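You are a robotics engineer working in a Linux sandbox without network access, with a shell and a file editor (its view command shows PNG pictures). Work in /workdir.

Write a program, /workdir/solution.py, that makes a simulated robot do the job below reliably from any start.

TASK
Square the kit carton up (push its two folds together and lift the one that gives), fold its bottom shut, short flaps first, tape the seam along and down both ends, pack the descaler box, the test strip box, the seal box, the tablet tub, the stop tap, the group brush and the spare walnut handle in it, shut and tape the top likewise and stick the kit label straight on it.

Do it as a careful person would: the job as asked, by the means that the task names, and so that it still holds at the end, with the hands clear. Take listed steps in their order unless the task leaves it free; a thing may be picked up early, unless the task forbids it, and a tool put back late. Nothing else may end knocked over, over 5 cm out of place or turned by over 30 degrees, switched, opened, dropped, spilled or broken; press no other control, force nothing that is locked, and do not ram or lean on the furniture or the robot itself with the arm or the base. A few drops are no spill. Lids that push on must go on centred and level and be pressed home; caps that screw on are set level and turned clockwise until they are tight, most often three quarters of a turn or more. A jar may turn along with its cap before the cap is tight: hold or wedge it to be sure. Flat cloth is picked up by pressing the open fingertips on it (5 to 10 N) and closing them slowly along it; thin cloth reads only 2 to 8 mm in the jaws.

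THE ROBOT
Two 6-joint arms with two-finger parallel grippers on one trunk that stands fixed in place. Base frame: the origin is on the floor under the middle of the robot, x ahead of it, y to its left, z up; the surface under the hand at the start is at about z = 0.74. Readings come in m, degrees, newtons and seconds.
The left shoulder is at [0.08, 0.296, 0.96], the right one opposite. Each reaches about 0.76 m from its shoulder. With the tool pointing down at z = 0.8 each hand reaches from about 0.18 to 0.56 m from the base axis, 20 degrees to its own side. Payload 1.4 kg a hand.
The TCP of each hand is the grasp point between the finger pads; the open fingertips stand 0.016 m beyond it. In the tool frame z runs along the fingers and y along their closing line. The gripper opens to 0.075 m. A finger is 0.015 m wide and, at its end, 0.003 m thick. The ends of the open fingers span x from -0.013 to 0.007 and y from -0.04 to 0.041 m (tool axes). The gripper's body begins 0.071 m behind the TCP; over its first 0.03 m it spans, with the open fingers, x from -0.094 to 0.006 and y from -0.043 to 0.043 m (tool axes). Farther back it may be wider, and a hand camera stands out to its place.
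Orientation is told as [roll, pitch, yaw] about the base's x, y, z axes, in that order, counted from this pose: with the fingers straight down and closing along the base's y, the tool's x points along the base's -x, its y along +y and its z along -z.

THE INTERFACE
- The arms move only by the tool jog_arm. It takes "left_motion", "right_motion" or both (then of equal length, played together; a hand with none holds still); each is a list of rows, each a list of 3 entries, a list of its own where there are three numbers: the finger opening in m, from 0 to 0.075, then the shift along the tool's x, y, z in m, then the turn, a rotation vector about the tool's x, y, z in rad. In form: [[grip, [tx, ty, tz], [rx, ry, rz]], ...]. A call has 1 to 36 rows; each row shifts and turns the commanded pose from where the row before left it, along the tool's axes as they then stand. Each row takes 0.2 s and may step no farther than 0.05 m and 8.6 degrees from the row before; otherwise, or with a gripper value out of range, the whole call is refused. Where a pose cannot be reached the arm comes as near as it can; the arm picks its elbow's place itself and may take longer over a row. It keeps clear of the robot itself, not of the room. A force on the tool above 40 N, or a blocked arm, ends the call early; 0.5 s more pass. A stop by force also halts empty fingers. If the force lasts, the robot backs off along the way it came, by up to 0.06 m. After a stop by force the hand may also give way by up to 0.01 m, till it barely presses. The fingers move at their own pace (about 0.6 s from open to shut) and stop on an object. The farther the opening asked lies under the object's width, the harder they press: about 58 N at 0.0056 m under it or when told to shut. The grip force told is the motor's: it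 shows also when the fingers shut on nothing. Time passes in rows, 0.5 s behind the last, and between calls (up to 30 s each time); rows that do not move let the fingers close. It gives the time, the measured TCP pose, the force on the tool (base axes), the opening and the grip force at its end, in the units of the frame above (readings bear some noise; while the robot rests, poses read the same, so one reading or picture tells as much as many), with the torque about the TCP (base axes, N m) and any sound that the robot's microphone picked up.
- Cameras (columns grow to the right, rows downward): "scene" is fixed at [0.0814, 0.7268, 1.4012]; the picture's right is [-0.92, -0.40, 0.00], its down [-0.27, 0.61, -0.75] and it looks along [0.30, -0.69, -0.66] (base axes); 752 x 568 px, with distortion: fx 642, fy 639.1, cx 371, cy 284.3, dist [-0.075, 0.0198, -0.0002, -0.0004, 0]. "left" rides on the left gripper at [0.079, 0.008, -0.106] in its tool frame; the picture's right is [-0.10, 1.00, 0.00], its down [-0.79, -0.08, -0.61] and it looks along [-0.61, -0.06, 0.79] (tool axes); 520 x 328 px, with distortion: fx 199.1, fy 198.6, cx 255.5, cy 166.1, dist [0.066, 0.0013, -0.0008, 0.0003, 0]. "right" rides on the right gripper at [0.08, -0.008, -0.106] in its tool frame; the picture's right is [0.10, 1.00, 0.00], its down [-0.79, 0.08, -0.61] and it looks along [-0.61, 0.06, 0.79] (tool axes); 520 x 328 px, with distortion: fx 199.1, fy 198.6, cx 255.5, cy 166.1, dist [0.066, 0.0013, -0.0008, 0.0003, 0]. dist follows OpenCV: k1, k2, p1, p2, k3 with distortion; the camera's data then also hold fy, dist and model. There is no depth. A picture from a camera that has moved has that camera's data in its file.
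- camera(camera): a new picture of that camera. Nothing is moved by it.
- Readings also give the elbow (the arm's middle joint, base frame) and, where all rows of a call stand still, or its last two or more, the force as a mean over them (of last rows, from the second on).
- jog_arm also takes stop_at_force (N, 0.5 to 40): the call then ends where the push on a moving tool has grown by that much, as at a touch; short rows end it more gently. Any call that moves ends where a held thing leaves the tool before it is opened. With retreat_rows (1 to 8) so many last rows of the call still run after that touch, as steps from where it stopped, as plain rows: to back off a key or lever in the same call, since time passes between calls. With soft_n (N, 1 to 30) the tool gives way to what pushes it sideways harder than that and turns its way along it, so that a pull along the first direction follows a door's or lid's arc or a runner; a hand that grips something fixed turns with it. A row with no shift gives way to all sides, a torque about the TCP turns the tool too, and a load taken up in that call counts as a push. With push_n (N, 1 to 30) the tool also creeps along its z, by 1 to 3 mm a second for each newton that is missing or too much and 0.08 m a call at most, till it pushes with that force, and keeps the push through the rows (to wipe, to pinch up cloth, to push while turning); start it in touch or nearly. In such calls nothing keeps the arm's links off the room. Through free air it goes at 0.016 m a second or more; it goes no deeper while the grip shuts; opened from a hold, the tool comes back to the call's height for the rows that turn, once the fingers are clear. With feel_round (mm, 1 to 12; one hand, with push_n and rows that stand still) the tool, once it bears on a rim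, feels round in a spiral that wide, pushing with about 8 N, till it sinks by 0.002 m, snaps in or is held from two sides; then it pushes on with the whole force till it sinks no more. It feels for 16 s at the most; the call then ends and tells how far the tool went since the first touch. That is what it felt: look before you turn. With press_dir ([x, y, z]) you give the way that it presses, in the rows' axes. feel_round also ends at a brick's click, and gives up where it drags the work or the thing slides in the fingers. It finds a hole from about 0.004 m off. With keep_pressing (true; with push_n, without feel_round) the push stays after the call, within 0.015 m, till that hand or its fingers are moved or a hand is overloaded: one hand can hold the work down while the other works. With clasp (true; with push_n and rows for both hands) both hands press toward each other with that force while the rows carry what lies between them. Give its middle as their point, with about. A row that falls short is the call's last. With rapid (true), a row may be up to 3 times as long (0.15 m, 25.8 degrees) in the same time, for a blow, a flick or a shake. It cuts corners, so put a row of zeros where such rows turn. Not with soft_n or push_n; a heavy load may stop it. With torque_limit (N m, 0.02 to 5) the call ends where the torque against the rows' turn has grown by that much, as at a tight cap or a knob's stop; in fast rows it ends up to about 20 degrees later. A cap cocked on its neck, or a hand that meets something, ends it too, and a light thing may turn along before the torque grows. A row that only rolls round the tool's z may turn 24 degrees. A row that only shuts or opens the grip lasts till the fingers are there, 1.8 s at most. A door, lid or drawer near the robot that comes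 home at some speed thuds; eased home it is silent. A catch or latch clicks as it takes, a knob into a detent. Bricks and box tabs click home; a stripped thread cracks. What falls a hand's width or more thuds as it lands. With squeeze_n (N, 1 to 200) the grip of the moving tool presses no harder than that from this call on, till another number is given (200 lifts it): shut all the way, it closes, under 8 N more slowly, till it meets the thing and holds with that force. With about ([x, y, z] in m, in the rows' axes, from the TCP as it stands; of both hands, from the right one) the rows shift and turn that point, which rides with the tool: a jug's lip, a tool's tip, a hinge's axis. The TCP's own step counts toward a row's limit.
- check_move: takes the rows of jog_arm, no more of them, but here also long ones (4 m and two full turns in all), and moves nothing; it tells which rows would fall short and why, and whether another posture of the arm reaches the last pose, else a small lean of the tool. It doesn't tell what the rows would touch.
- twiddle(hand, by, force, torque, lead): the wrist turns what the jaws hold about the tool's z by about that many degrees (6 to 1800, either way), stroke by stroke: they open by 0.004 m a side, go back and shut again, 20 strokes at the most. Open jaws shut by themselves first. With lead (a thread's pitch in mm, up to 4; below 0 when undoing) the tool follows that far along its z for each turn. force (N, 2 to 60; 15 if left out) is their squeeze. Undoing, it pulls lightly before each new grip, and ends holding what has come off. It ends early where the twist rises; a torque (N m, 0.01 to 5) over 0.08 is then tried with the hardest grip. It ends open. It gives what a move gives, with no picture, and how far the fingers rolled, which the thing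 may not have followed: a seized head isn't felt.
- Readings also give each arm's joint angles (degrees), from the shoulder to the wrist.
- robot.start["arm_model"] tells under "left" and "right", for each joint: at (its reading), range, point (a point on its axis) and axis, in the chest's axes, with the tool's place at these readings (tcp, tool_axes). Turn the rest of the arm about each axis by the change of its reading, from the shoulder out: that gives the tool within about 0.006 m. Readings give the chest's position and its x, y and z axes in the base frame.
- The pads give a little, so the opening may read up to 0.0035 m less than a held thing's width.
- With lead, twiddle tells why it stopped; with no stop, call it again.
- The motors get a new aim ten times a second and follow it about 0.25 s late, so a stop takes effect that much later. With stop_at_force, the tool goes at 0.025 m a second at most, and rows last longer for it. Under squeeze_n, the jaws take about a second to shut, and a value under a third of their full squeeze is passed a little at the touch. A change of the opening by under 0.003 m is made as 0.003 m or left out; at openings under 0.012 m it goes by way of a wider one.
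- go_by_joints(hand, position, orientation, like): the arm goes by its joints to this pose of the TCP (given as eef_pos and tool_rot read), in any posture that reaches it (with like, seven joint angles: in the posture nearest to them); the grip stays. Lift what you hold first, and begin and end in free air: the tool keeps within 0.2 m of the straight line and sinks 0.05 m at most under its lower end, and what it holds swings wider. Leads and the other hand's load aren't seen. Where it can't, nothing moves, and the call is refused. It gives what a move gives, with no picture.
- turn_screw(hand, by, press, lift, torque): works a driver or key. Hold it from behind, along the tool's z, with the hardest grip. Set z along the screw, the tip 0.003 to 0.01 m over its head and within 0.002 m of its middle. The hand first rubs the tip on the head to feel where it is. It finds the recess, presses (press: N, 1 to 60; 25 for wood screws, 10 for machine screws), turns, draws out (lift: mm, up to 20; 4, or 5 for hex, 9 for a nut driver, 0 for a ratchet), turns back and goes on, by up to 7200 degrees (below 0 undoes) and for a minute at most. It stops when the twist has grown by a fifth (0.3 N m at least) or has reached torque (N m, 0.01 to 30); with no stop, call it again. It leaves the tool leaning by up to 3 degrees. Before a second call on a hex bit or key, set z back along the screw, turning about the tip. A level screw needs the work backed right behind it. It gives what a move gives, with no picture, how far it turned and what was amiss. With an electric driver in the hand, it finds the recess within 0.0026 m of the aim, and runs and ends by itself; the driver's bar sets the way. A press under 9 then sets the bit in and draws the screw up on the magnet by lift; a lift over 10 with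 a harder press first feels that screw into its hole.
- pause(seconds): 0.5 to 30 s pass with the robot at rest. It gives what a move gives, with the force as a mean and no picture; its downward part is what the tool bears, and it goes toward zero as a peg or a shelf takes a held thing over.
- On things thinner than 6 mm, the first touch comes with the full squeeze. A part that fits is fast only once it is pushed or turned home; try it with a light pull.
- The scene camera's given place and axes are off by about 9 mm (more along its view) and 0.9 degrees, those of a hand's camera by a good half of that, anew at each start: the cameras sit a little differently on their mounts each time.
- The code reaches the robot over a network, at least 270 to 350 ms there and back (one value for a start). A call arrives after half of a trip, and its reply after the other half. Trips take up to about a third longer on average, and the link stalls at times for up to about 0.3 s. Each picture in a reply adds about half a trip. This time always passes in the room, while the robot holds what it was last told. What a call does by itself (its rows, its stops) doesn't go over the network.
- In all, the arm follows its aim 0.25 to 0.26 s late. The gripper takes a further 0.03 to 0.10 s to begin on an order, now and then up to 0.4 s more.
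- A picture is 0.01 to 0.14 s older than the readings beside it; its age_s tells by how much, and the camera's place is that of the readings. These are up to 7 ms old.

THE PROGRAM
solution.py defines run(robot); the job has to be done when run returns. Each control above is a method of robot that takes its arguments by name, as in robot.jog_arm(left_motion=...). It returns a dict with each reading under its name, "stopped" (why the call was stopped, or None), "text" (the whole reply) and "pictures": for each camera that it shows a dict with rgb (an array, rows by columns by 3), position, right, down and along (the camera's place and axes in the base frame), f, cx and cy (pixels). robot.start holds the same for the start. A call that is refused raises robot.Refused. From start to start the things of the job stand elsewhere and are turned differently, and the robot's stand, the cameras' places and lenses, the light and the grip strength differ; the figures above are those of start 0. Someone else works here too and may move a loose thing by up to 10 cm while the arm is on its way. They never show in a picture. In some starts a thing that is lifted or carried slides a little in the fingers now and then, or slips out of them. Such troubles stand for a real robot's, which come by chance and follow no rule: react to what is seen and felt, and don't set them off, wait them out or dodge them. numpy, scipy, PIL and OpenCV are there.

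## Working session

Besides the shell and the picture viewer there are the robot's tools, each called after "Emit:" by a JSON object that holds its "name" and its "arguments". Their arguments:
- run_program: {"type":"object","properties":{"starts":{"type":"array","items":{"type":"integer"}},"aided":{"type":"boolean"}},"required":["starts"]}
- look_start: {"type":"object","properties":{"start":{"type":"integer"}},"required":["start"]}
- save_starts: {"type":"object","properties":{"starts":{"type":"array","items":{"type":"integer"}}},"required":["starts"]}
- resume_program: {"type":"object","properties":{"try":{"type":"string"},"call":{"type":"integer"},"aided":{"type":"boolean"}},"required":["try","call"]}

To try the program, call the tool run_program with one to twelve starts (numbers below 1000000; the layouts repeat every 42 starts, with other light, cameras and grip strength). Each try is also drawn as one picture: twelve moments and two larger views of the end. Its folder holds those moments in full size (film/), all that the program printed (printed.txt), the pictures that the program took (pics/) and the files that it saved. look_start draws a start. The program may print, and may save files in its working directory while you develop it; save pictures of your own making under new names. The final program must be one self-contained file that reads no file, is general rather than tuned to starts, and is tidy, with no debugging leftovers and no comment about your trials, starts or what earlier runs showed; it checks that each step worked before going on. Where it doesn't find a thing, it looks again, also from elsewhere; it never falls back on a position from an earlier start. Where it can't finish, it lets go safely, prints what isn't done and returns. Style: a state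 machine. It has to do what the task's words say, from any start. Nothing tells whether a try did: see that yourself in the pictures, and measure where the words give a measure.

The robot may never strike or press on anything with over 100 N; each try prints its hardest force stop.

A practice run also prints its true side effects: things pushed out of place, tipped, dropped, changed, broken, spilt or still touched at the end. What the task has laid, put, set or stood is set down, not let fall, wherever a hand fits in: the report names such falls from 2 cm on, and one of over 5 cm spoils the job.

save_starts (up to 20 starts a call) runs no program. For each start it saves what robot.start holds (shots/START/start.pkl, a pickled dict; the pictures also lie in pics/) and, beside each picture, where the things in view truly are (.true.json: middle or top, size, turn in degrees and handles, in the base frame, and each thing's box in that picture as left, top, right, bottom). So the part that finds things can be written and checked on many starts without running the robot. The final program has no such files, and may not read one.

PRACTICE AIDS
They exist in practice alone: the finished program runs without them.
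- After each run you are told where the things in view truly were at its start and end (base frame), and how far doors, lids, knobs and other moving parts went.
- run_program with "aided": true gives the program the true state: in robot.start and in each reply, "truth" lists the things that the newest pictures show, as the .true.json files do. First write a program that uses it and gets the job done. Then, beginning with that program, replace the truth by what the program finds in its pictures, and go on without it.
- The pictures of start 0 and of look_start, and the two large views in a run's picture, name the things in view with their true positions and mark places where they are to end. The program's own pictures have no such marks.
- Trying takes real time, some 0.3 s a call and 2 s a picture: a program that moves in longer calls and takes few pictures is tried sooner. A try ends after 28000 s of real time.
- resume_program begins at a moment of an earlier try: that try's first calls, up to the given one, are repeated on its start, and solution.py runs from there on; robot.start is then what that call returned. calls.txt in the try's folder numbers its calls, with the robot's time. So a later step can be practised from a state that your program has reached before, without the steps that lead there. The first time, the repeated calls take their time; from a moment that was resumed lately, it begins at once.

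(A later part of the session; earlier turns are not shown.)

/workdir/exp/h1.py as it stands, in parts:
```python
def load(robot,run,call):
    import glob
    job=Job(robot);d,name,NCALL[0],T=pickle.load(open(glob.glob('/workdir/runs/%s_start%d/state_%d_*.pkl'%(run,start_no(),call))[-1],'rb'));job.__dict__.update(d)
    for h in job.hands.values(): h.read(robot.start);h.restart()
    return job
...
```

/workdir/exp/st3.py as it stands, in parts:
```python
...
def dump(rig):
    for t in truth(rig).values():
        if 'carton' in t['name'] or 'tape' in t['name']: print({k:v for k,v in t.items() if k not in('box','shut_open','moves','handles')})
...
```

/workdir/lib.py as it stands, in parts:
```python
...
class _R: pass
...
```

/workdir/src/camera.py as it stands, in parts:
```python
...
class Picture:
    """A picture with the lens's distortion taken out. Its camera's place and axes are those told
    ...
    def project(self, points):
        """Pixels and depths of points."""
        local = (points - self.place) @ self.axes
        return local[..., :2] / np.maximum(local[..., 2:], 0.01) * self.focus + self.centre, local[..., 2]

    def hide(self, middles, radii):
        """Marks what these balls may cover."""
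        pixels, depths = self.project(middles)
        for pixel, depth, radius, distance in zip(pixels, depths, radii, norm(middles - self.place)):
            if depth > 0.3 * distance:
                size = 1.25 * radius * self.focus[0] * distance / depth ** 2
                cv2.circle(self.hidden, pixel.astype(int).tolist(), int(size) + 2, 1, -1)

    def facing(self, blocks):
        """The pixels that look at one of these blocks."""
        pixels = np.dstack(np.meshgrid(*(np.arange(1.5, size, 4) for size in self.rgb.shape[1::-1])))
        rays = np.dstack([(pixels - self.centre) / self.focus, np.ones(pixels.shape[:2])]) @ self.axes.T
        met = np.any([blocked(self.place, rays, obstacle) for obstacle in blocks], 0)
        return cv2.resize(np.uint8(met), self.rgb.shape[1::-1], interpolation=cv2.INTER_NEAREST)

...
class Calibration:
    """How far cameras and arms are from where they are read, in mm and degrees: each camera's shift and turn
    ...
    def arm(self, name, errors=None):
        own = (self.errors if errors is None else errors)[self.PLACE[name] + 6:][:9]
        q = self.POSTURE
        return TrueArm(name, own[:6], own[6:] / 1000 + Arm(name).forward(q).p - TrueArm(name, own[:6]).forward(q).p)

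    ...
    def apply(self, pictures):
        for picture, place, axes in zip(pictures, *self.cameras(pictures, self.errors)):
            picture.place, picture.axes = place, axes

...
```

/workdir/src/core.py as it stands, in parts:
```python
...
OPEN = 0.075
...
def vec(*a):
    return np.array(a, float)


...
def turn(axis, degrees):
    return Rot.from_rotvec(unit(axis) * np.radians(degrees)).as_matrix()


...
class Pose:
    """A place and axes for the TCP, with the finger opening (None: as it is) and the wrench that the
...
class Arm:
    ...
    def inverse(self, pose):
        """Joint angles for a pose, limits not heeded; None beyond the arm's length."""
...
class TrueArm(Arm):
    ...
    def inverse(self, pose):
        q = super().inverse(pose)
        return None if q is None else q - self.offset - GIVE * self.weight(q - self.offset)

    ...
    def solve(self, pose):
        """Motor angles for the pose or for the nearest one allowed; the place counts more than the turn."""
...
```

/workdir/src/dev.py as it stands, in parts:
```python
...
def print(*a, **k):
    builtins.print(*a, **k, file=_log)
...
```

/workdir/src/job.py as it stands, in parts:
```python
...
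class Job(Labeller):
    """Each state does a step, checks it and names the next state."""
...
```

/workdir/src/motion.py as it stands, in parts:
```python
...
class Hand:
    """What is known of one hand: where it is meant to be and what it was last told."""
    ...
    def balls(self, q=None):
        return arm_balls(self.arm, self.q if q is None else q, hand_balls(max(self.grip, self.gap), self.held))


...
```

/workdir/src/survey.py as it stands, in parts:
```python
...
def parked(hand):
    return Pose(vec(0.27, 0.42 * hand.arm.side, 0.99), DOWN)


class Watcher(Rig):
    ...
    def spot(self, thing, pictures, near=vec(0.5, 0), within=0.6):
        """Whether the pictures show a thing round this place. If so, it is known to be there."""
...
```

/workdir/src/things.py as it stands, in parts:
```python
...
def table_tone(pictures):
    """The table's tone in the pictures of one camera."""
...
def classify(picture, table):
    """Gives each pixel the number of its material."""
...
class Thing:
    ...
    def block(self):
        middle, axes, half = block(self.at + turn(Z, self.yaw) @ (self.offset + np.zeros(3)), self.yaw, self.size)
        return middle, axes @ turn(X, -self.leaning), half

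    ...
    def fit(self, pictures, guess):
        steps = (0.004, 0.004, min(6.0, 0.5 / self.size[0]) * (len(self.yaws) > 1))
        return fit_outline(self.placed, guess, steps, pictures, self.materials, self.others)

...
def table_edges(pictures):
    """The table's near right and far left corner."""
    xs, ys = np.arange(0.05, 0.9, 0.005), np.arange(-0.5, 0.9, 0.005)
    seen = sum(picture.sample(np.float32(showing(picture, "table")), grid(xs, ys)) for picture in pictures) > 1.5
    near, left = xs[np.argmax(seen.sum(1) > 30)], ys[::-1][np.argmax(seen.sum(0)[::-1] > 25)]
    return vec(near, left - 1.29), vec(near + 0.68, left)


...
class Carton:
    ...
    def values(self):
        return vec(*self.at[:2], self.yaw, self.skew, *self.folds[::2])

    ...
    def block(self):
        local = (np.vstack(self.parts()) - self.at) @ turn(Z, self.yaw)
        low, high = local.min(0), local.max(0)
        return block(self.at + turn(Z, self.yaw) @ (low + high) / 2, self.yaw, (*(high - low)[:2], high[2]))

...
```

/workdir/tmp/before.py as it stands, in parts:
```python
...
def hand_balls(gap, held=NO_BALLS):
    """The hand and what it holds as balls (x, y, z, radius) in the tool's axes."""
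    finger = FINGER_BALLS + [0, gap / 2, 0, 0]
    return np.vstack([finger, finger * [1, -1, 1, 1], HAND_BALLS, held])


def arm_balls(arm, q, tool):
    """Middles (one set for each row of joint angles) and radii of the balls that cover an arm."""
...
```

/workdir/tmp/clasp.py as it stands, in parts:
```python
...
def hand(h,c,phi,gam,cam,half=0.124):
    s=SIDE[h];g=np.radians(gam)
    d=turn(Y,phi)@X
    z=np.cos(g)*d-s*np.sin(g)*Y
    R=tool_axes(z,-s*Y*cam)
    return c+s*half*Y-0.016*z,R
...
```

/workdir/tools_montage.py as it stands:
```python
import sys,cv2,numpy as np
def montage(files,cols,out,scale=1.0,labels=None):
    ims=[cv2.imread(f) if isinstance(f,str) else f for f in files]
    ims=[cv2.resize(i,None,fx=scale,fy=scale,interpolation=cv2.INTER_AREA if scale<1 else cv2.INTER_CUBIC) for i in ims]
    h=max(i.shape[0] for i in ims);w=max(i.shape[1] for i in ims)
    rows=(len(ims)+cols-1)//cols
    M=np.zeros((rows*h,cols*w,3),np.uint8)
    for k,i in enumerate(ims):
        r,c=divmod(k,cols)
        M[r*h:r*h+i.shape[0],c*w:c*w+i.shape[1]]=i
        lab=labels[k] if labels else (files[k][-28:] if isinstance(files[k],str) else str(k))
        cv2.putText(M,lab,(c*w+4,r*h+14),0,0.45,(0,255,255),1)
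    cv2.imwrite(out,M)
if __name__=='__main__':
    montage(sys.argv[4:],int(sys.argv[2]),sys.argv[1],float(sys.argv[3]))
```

```bash
cd /workdir && cat >> lib.py <<'EOF'
def tidy_pic(run,s,fn):
    """a picture of a run of the tidy build, as Picture"""
    st=pickle.load(open(f'/workdir/shots/{s}/start.pkl','rb'));name=fn.split('_')[1].split('.')[0]
    shot=json.load(open(f'/workdir/runs/{run}_start{s}/pics/{fn}.json'));shot['rgb']=cv2.imread(f'/workdir/runs/{run}_start{s}/pics/{fn}.png')[...,::-1].copy()
    h=None
    if name!='scene':
        h=Hand(name,st);m=Picture(st['pictures'][name],h).mount
        ax=Rot.from_matrix(np.column_stack([shot["right"],shot["down"],shot["along"]])).as_matrix();R=ax@m[1].T
        h.reading=Pose(vec(*shot['position'])-R@m[0],R);h.q=h.drawn.inverse(h.reading);h.gap=0.075
    p=Picture(shot,h);p.hand=h;return p
def tidy_job(run,s):
    import os
    f=f'/workdir/tmp/tj_{run}_{s}.pkl';r=_R();r.start=pickle.load(open(f'/workdir/shots/{s}/start.pkl','rb'));J=Job(r)
    if not os.path.exists(f):
        names=sorted((x[:-4] for x in os.listdir(f'/workdir/runs/{run}_start{s}/pics') if x.endswith('png')),key=lambda x:int(x.split('_')[0]))
        names=[n for n in names if int(n.split('_')[0])>0][:33]
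        P=[tidy_pic(run,s,n) for n in names]
        for p in P:
            for o in J.hands.values():
                if o.name!=p.name: m,rr=o.balls(o.arm.solve(parked(o)));p.hide(m[0],rr)
        n=J.calibration.fit(P)
        tt={k:table_tone([p for p in P if p.name==k]) for k in Calibration.PLACE}
        for p in P: classify(p,tt[p.name])
        J.edges=table_edges(P);J.spot(J.leaflet,P);J.spot(J.label,P)
        pickle.dump((J.calibration.errors,tt,J.edges,(J.leaflet.at,J.leaflet.yaw),(J.label.at,J.label.yaw)),open(f,'wb'))
    J.calibration.errors,J.table_tones,J.edges,(J.leaflet.at,J.leaflet.yaw),(J.label.at,J.label.yaw)=pickle.load(open(f,'rb'))
    for h in J.hands.values(): h.arm=J.calibration.arm(h.name)
    return J
def tidy_see(J,run,s,n):
    """the pictures of one look, from call n on"""
    fs=sorted(x[:-4] for x in os.listdir(f'/workdir/runs/{run}_start{s}/pics') if x.endswith('png') and n<=int(x.split('_')[0])<=n+2)
    P=[tidy_pic(run,s,f) for f in fs];J.calibration.apply(P)
    for p in P:
        for o in P:
            if o.hand is not None and o is not p: m,r=arm_balls(J.hands[o.name].arm,o.hand.q,hand_balls(OPEN));p.hide(m[0],r)
        classify(p,J.table_tones[p.name]);near,far=J.edges
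        p.trust=0.25+0.75*p.facing([block((near+far)/2,0,(*(far-near-0.016),0.001)),J.leaflet.block()])
    return P
EOF
cat > tmp/u1.py <<'EOF'
import sys;sys.path.insert(0,'/workdir')
from lib import *
from tools_montage import montage
s=int(sys.argv[1]);ims=[];lab=[]
for n in sys.argv[2:]:
    for f in sorted(glob.glob(f'/workdir/runs/096_start{s}/pics/*.png')):
        k=int(f.split('/')[-1].split('_')[0])
        if int(n)<=k<=int(n)+2:
            im=cv2.imread(f)
            if 'scene' in f: im=cv2.resize(im,(520,393))[:328]
            else: im=im[::-1,::-1].copy()
            ims.append(im);lab.append(f.split('/')[-1])
montage(ims,3,'/workdir/tmp/e.png',1.0,lab)
EOF
python3 tmp/u1.py 40 927 1027 1045 1060; (for s in 34 37 40; do python3 -c "
from lib import *
J=tidy_job('096',$s);print(J.calibration.errors,J.edges,J.leaflet.at,J.label.at)"; done) 2>&1 | tail -20
```

```text
[ 0.07  -0.28   3.938  0.48   0.271 -0.488  3.951  0.971  8.233  0.166  0.262  0.064 -0.359  0.133 -0.082 -3.399 -1.402  1.     0.224  0.965  0.391 -0.851 -4.019 -6.102  0.331  0.238  0.244 -0.312
  0.191  0.305  3.647 -1.34   3.205 -0.243 -0.866 -0.333] (array([ 0.23, -0.8 ]), array([0.91, 0.49])) [0.834 0.    0.74 ] [ 0.715 -0.296  0.74 ]
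[-0.018 -0.104 -7.223 -0.174 -0.001 -0.064  0.682 -2.544  0.705 -0.181  0.169  0.074  0.659 -0.262  0.219 -0.481  3.196 -0.768  0.216 -0.517 -0.55  -0.781 -0.337  0.574 -0.403  0.474  0.421  0.733
 -0.451  0.133  1.703  2.495 -1.093 -0.157  0.633  0.397] (array([ 0.235, -0.655]), array([0.915, 0.635])) [0.824 0.153 0.74 ] [ 0.641 -0.15   0.74 ]
[ 0.315 -0.578 -2.629  0.33   0.322  0.162 -1.27  -1.892  1.404  0.175  0.398  0.355 -0.398  0.026  0.288  0.686 -1.693  0.132  0.491 -0.11   0.531  4.642 -1.366 13.359  0.104 -0.005 -0.235 -0.121
 -0.133 -0.004 -2.155 -1.046 -1.117 -0.527  0.135 -0.64 ] (array([ 0.18 , -0.805]), array([0.86 , 0.485])) [0.773 0.007 0.74 ] [ 0.591 -0.298  0.74 ]
```

View /workdir/tmp/e.png

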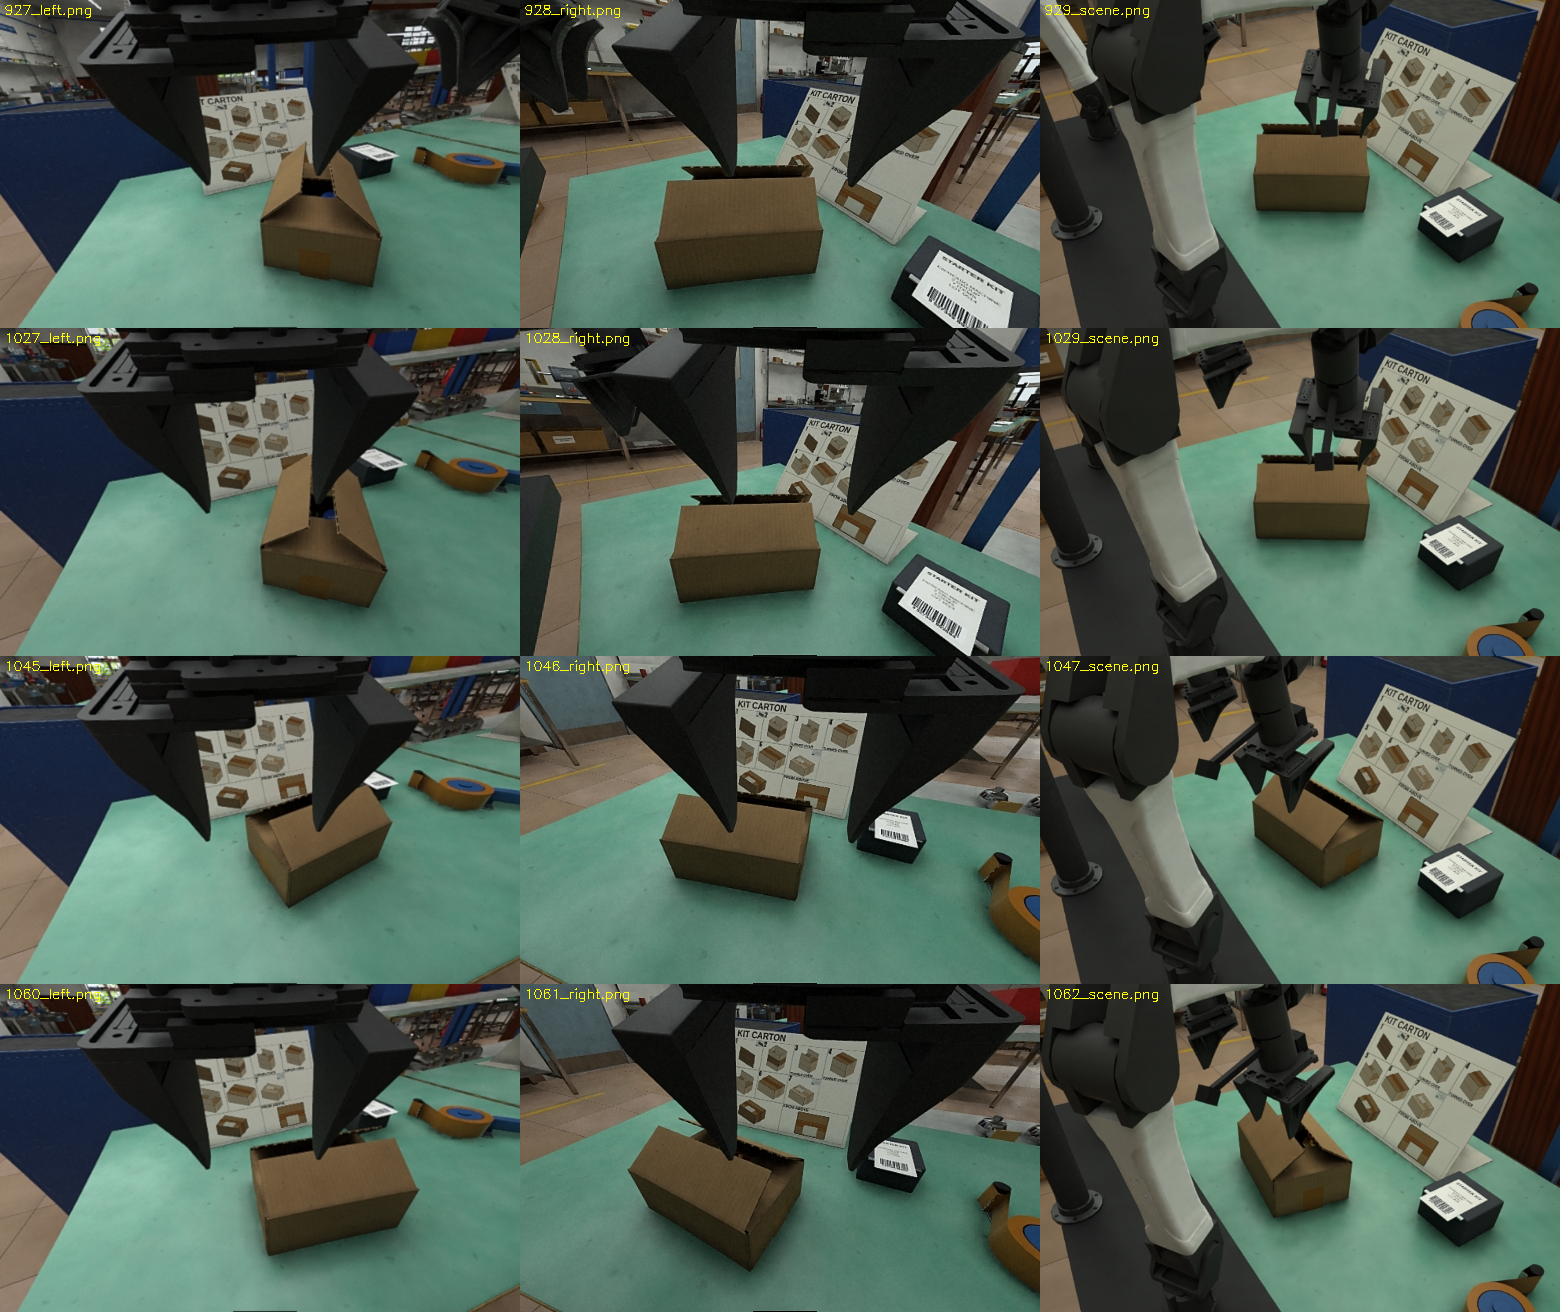

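```bash
cd /workdir && ls runs/096_start40/pics | grep png | sort -n | awk -F_ '$1>380 && $1<660' | sed 's/.png//; s/_left/L/; s/_right/R/; s/_scene/S/' | tr '\n' ' '; python3 - <<'EOF'
import cv2,glob
from tools_montage import montage
ims=[];lab=[]
import os
fs=sorted(os.listdir('runs/096_start40/pics'),key=lambda x:int(x.split('_')[0]))
fs=[f for f in fs if f.endswith('png')]
ks={int(f.split('_')[0]):f for f in fs}
for k,f in ks.items():
    if 'right' in f and k>380 and (k-1) not in ks and 'scene' in ks.get(k+1,'') and (k-3) not in ks:
        im=cv2.imread('runs/096_start40/pics/'+f)[::-1,::-1].copy();ims.append(im);lab.append(f)
montage(ims,3,'tmp/e.png',1.25,lab)
EOF
```

```text
381R 382S 404L 405R 406S 421L 422R 423S 441L 442R 443S 462L 463R 464S 468R 469S 558L 559R 560S 574L 575R 576S 579L 582R 583S 594L 595R 596S 609L 610R 611S 615L 626L 627S 631L 632R 633S 637L 
```

View /workdir/tmp/e.png

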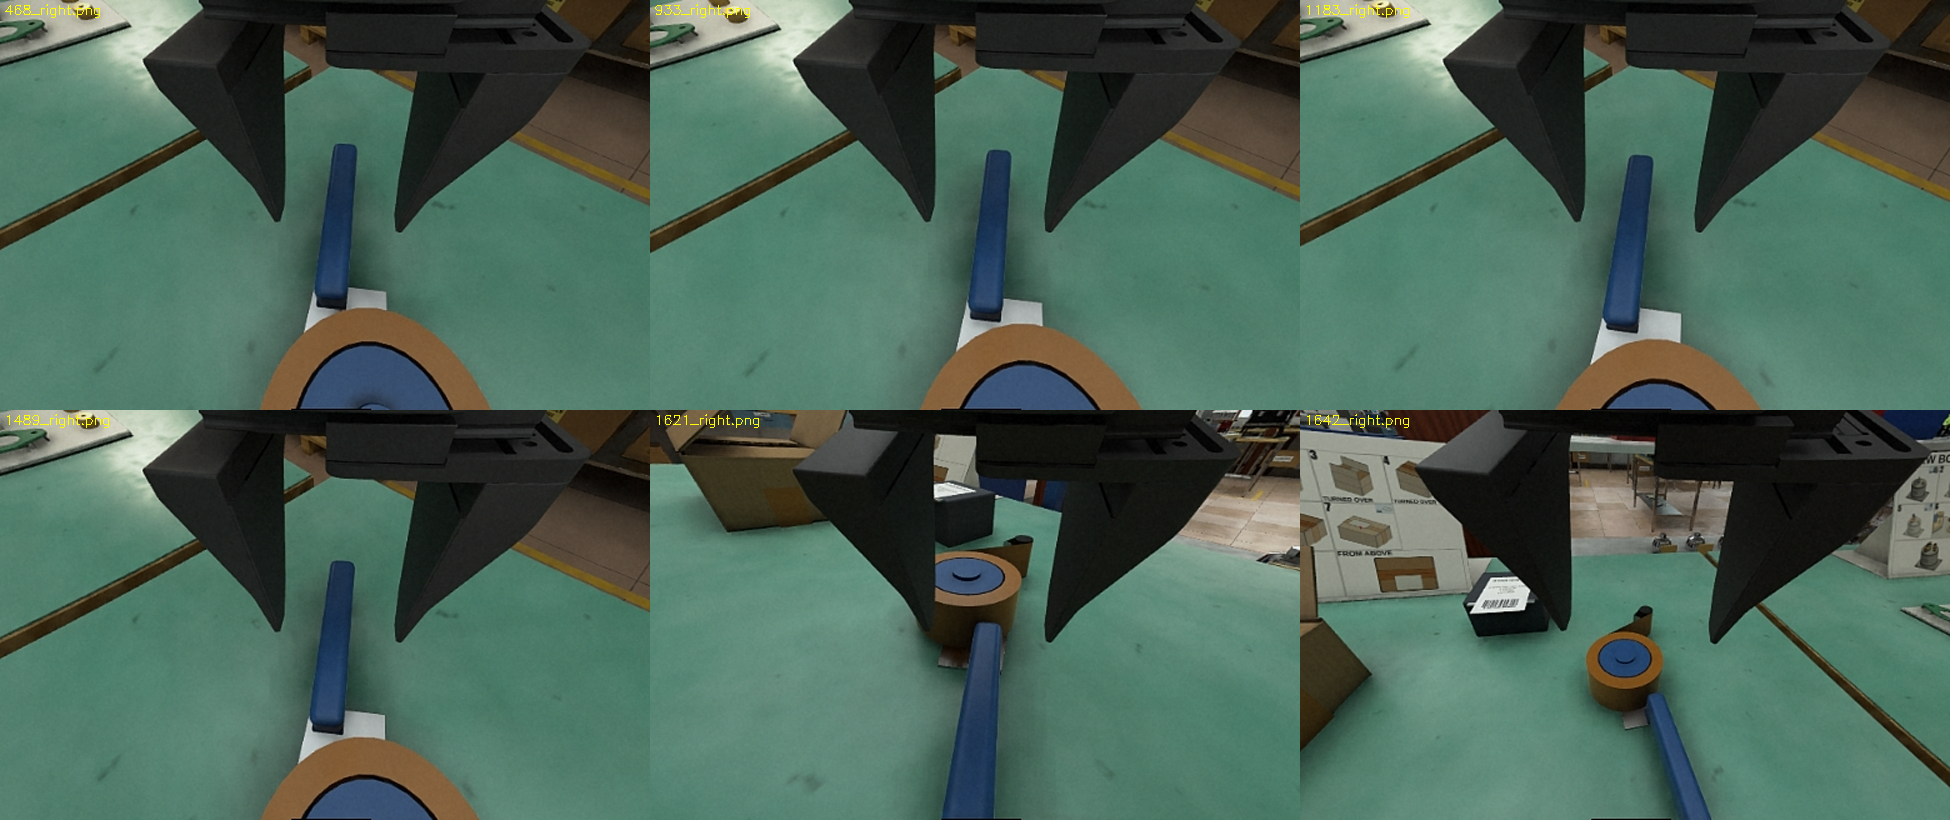

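```bash
cd /workdir && python3 tmp/u1.py 37 1106 1197 1215 1327; ls old | tr '\n' ' '; diff <(sed -n '/^def gun_grasp/,/^FLOOR/p' runs/095_start21/solution.py) <(sed -n '/^def gun_grasp/,/^FLOOR/p' solution.py); grep -n "draw_tape(" runs/095_start21/solution.py
```

```text
dry.py solution_096.py src_085 src_087 src_088 src_089 src_093 src_095 src_096 src_v1 53,54c53,54
<     def __init__(self, rig):
<         self.rig, self.carton, self.grasp = rig, rig.carton, rig.right.holds[1]
---
>     def __init__(self, rig, force):
>         self.rig, self.carton, self.grasp, self.force = rig, rig.carton, rig.right.holds[1], force
106c106
<         carton, left, wall = self.carton, self.left, -SEAM_END - ROLLER_RADIUS
---
>         carton, left, wall, push = self.carton, self.left, -SEAM_END - ROLLER_RADIUS, stroke.force + 1
114,115c114,115
<         self.move(left, seam_hold(carton, 0, 16, 4))
<         wall = stroke.to(wall, -TAIL, 106, 7, pressing=0)[0]
---
>         self.move(left, seam_hold(carton, 0, 16, push - 3))
>         wall = stroke.to(wall, -TAIL, 106, push, pressing=0)[0]
117c117
<             if stroke.to(wall, up, 106, np.interp(up, (-0.024, -0.008), (7, 2)), pressing=0)[0] > wall + 0.005:
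---
>             if stroke.to(wall, up, 106, np.interp(up, (-0.024, -0.008), (push, 2)), pressing=0)[0] > wall + 0.005:
134c134
<             height = stroke.on_top(along, top, np.interp(along, (first, 0.09), (92, 34)), 2, 7)
---
>             height = stroke.on_top(along, top, np.interp(along, (first, 0.09), (92, 34)), 2, stroke.force)
141c141
<         self.move(left, side_hold(carton, 0, 16, -3))
---
>         self.move(left, side_hold(carton, 0, 16, 4 - stroke.force))
151c151
<         for push in (0, -3, -7):
---
>         for push in (0, -3, -stroke.force):
154c154
<             stroke.to(wall, up, 32, -7, 2, 0)
---
>             stroke.to(wall, up, 32, -stroke.force, 2, 0)
184c184
<     def draw_tape(self):
---
>     def draw_tape(self, force):
186c186
<         stroke, self.or_else = Stroke(self), [replace(self.carton, folds=(90.0,) * 4)]
---
>         stroke, self.or_else = Stroke(self, force), [replace(self.carton, folds=(90.0,) * 4)]
2196:    def draw_tape(self):
2623:        self.draw_tape()
```

View /workdir/tmp/e.png

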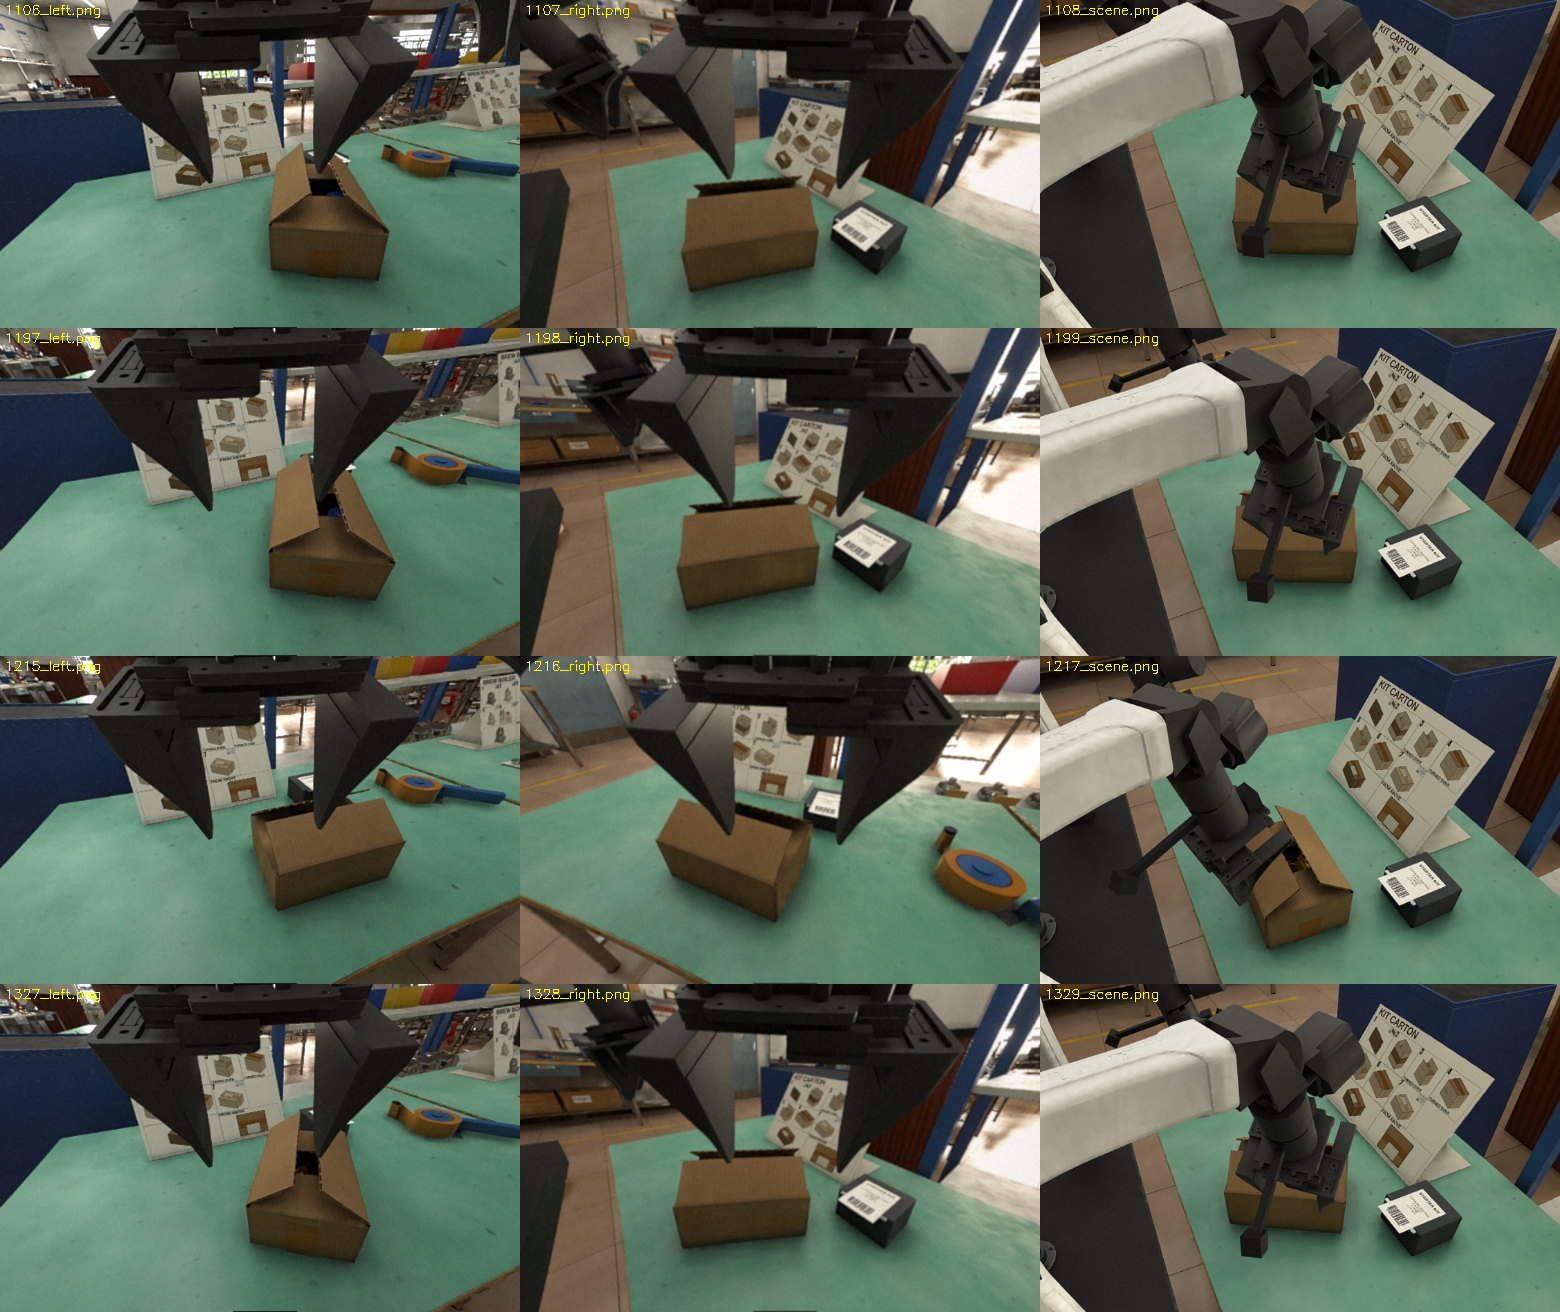

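```bash
cd /workdir && cat > tmp/u2.py <<'EOF'
import sys;sys.path.insert(0,'/workdir')
from lib import *
from tools_montage import montage
ims=[];lab=[]
for s,ns in ((40,(441,462,558,574,594,927,1027)),(37,(701,714,1084,1106,1197))):
    J=tidy_job('096',s)
    for n in ns:
        P=tidy_see(J,'096',s,n)
        g=J.gun
        if not J.spot(g,P,vec(.35,-.55),.2): print('no',s,n);continue
        nose=g.at+turn(Z,g.yaw)@vec(.22,-.02,.03)
        for p in P:
            px,d=p.project(nose);x,y=px.astype(int)
            r=int(0.06*p.focus[0]/d)
            if r<x<p.rgb.shape[1]-r and r<y<p.rgb.shape[0]-r and not p.hidden[y,x]:
                im=cv2.resize(p.rgb[y-r:y+r,x-r:x+r,::-1],(300,300),interpolation=cv2.INTER_CUBIC)
                if p.name!='scene': im=im[::-1,::-1].copy()
                ims.append(im);lab.append(f'{s} {n} {p.name}')
montage(ims,6,'/workdir/tmp/e.png',1.0,lab)
EOF
python3 tmp/u2.py; ls runs/096_start37/pics | grep png | sort -n | awk -F_ '$1>380 && $1<760' | sed 's/.png//; s/_left/L/; s/_right/R/; s/_scene/S/' | tr '\n' ' '
```

```text
no 37 1197
384L 385R 386S 403L 405R 406S 427L 428R 430S 434R 435S 438R 439S 523L 524R 525S 537L 538R 539S 549L 550R 551S 554L 557R 558S 571L 572R 573S 585L 586R 587S 591R 592S 686L 687R 688S 701L 702R 703S 714L 715R 716S 719L 722R 723S 734L 735R 736S 748L 749R 750S 754L 
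```

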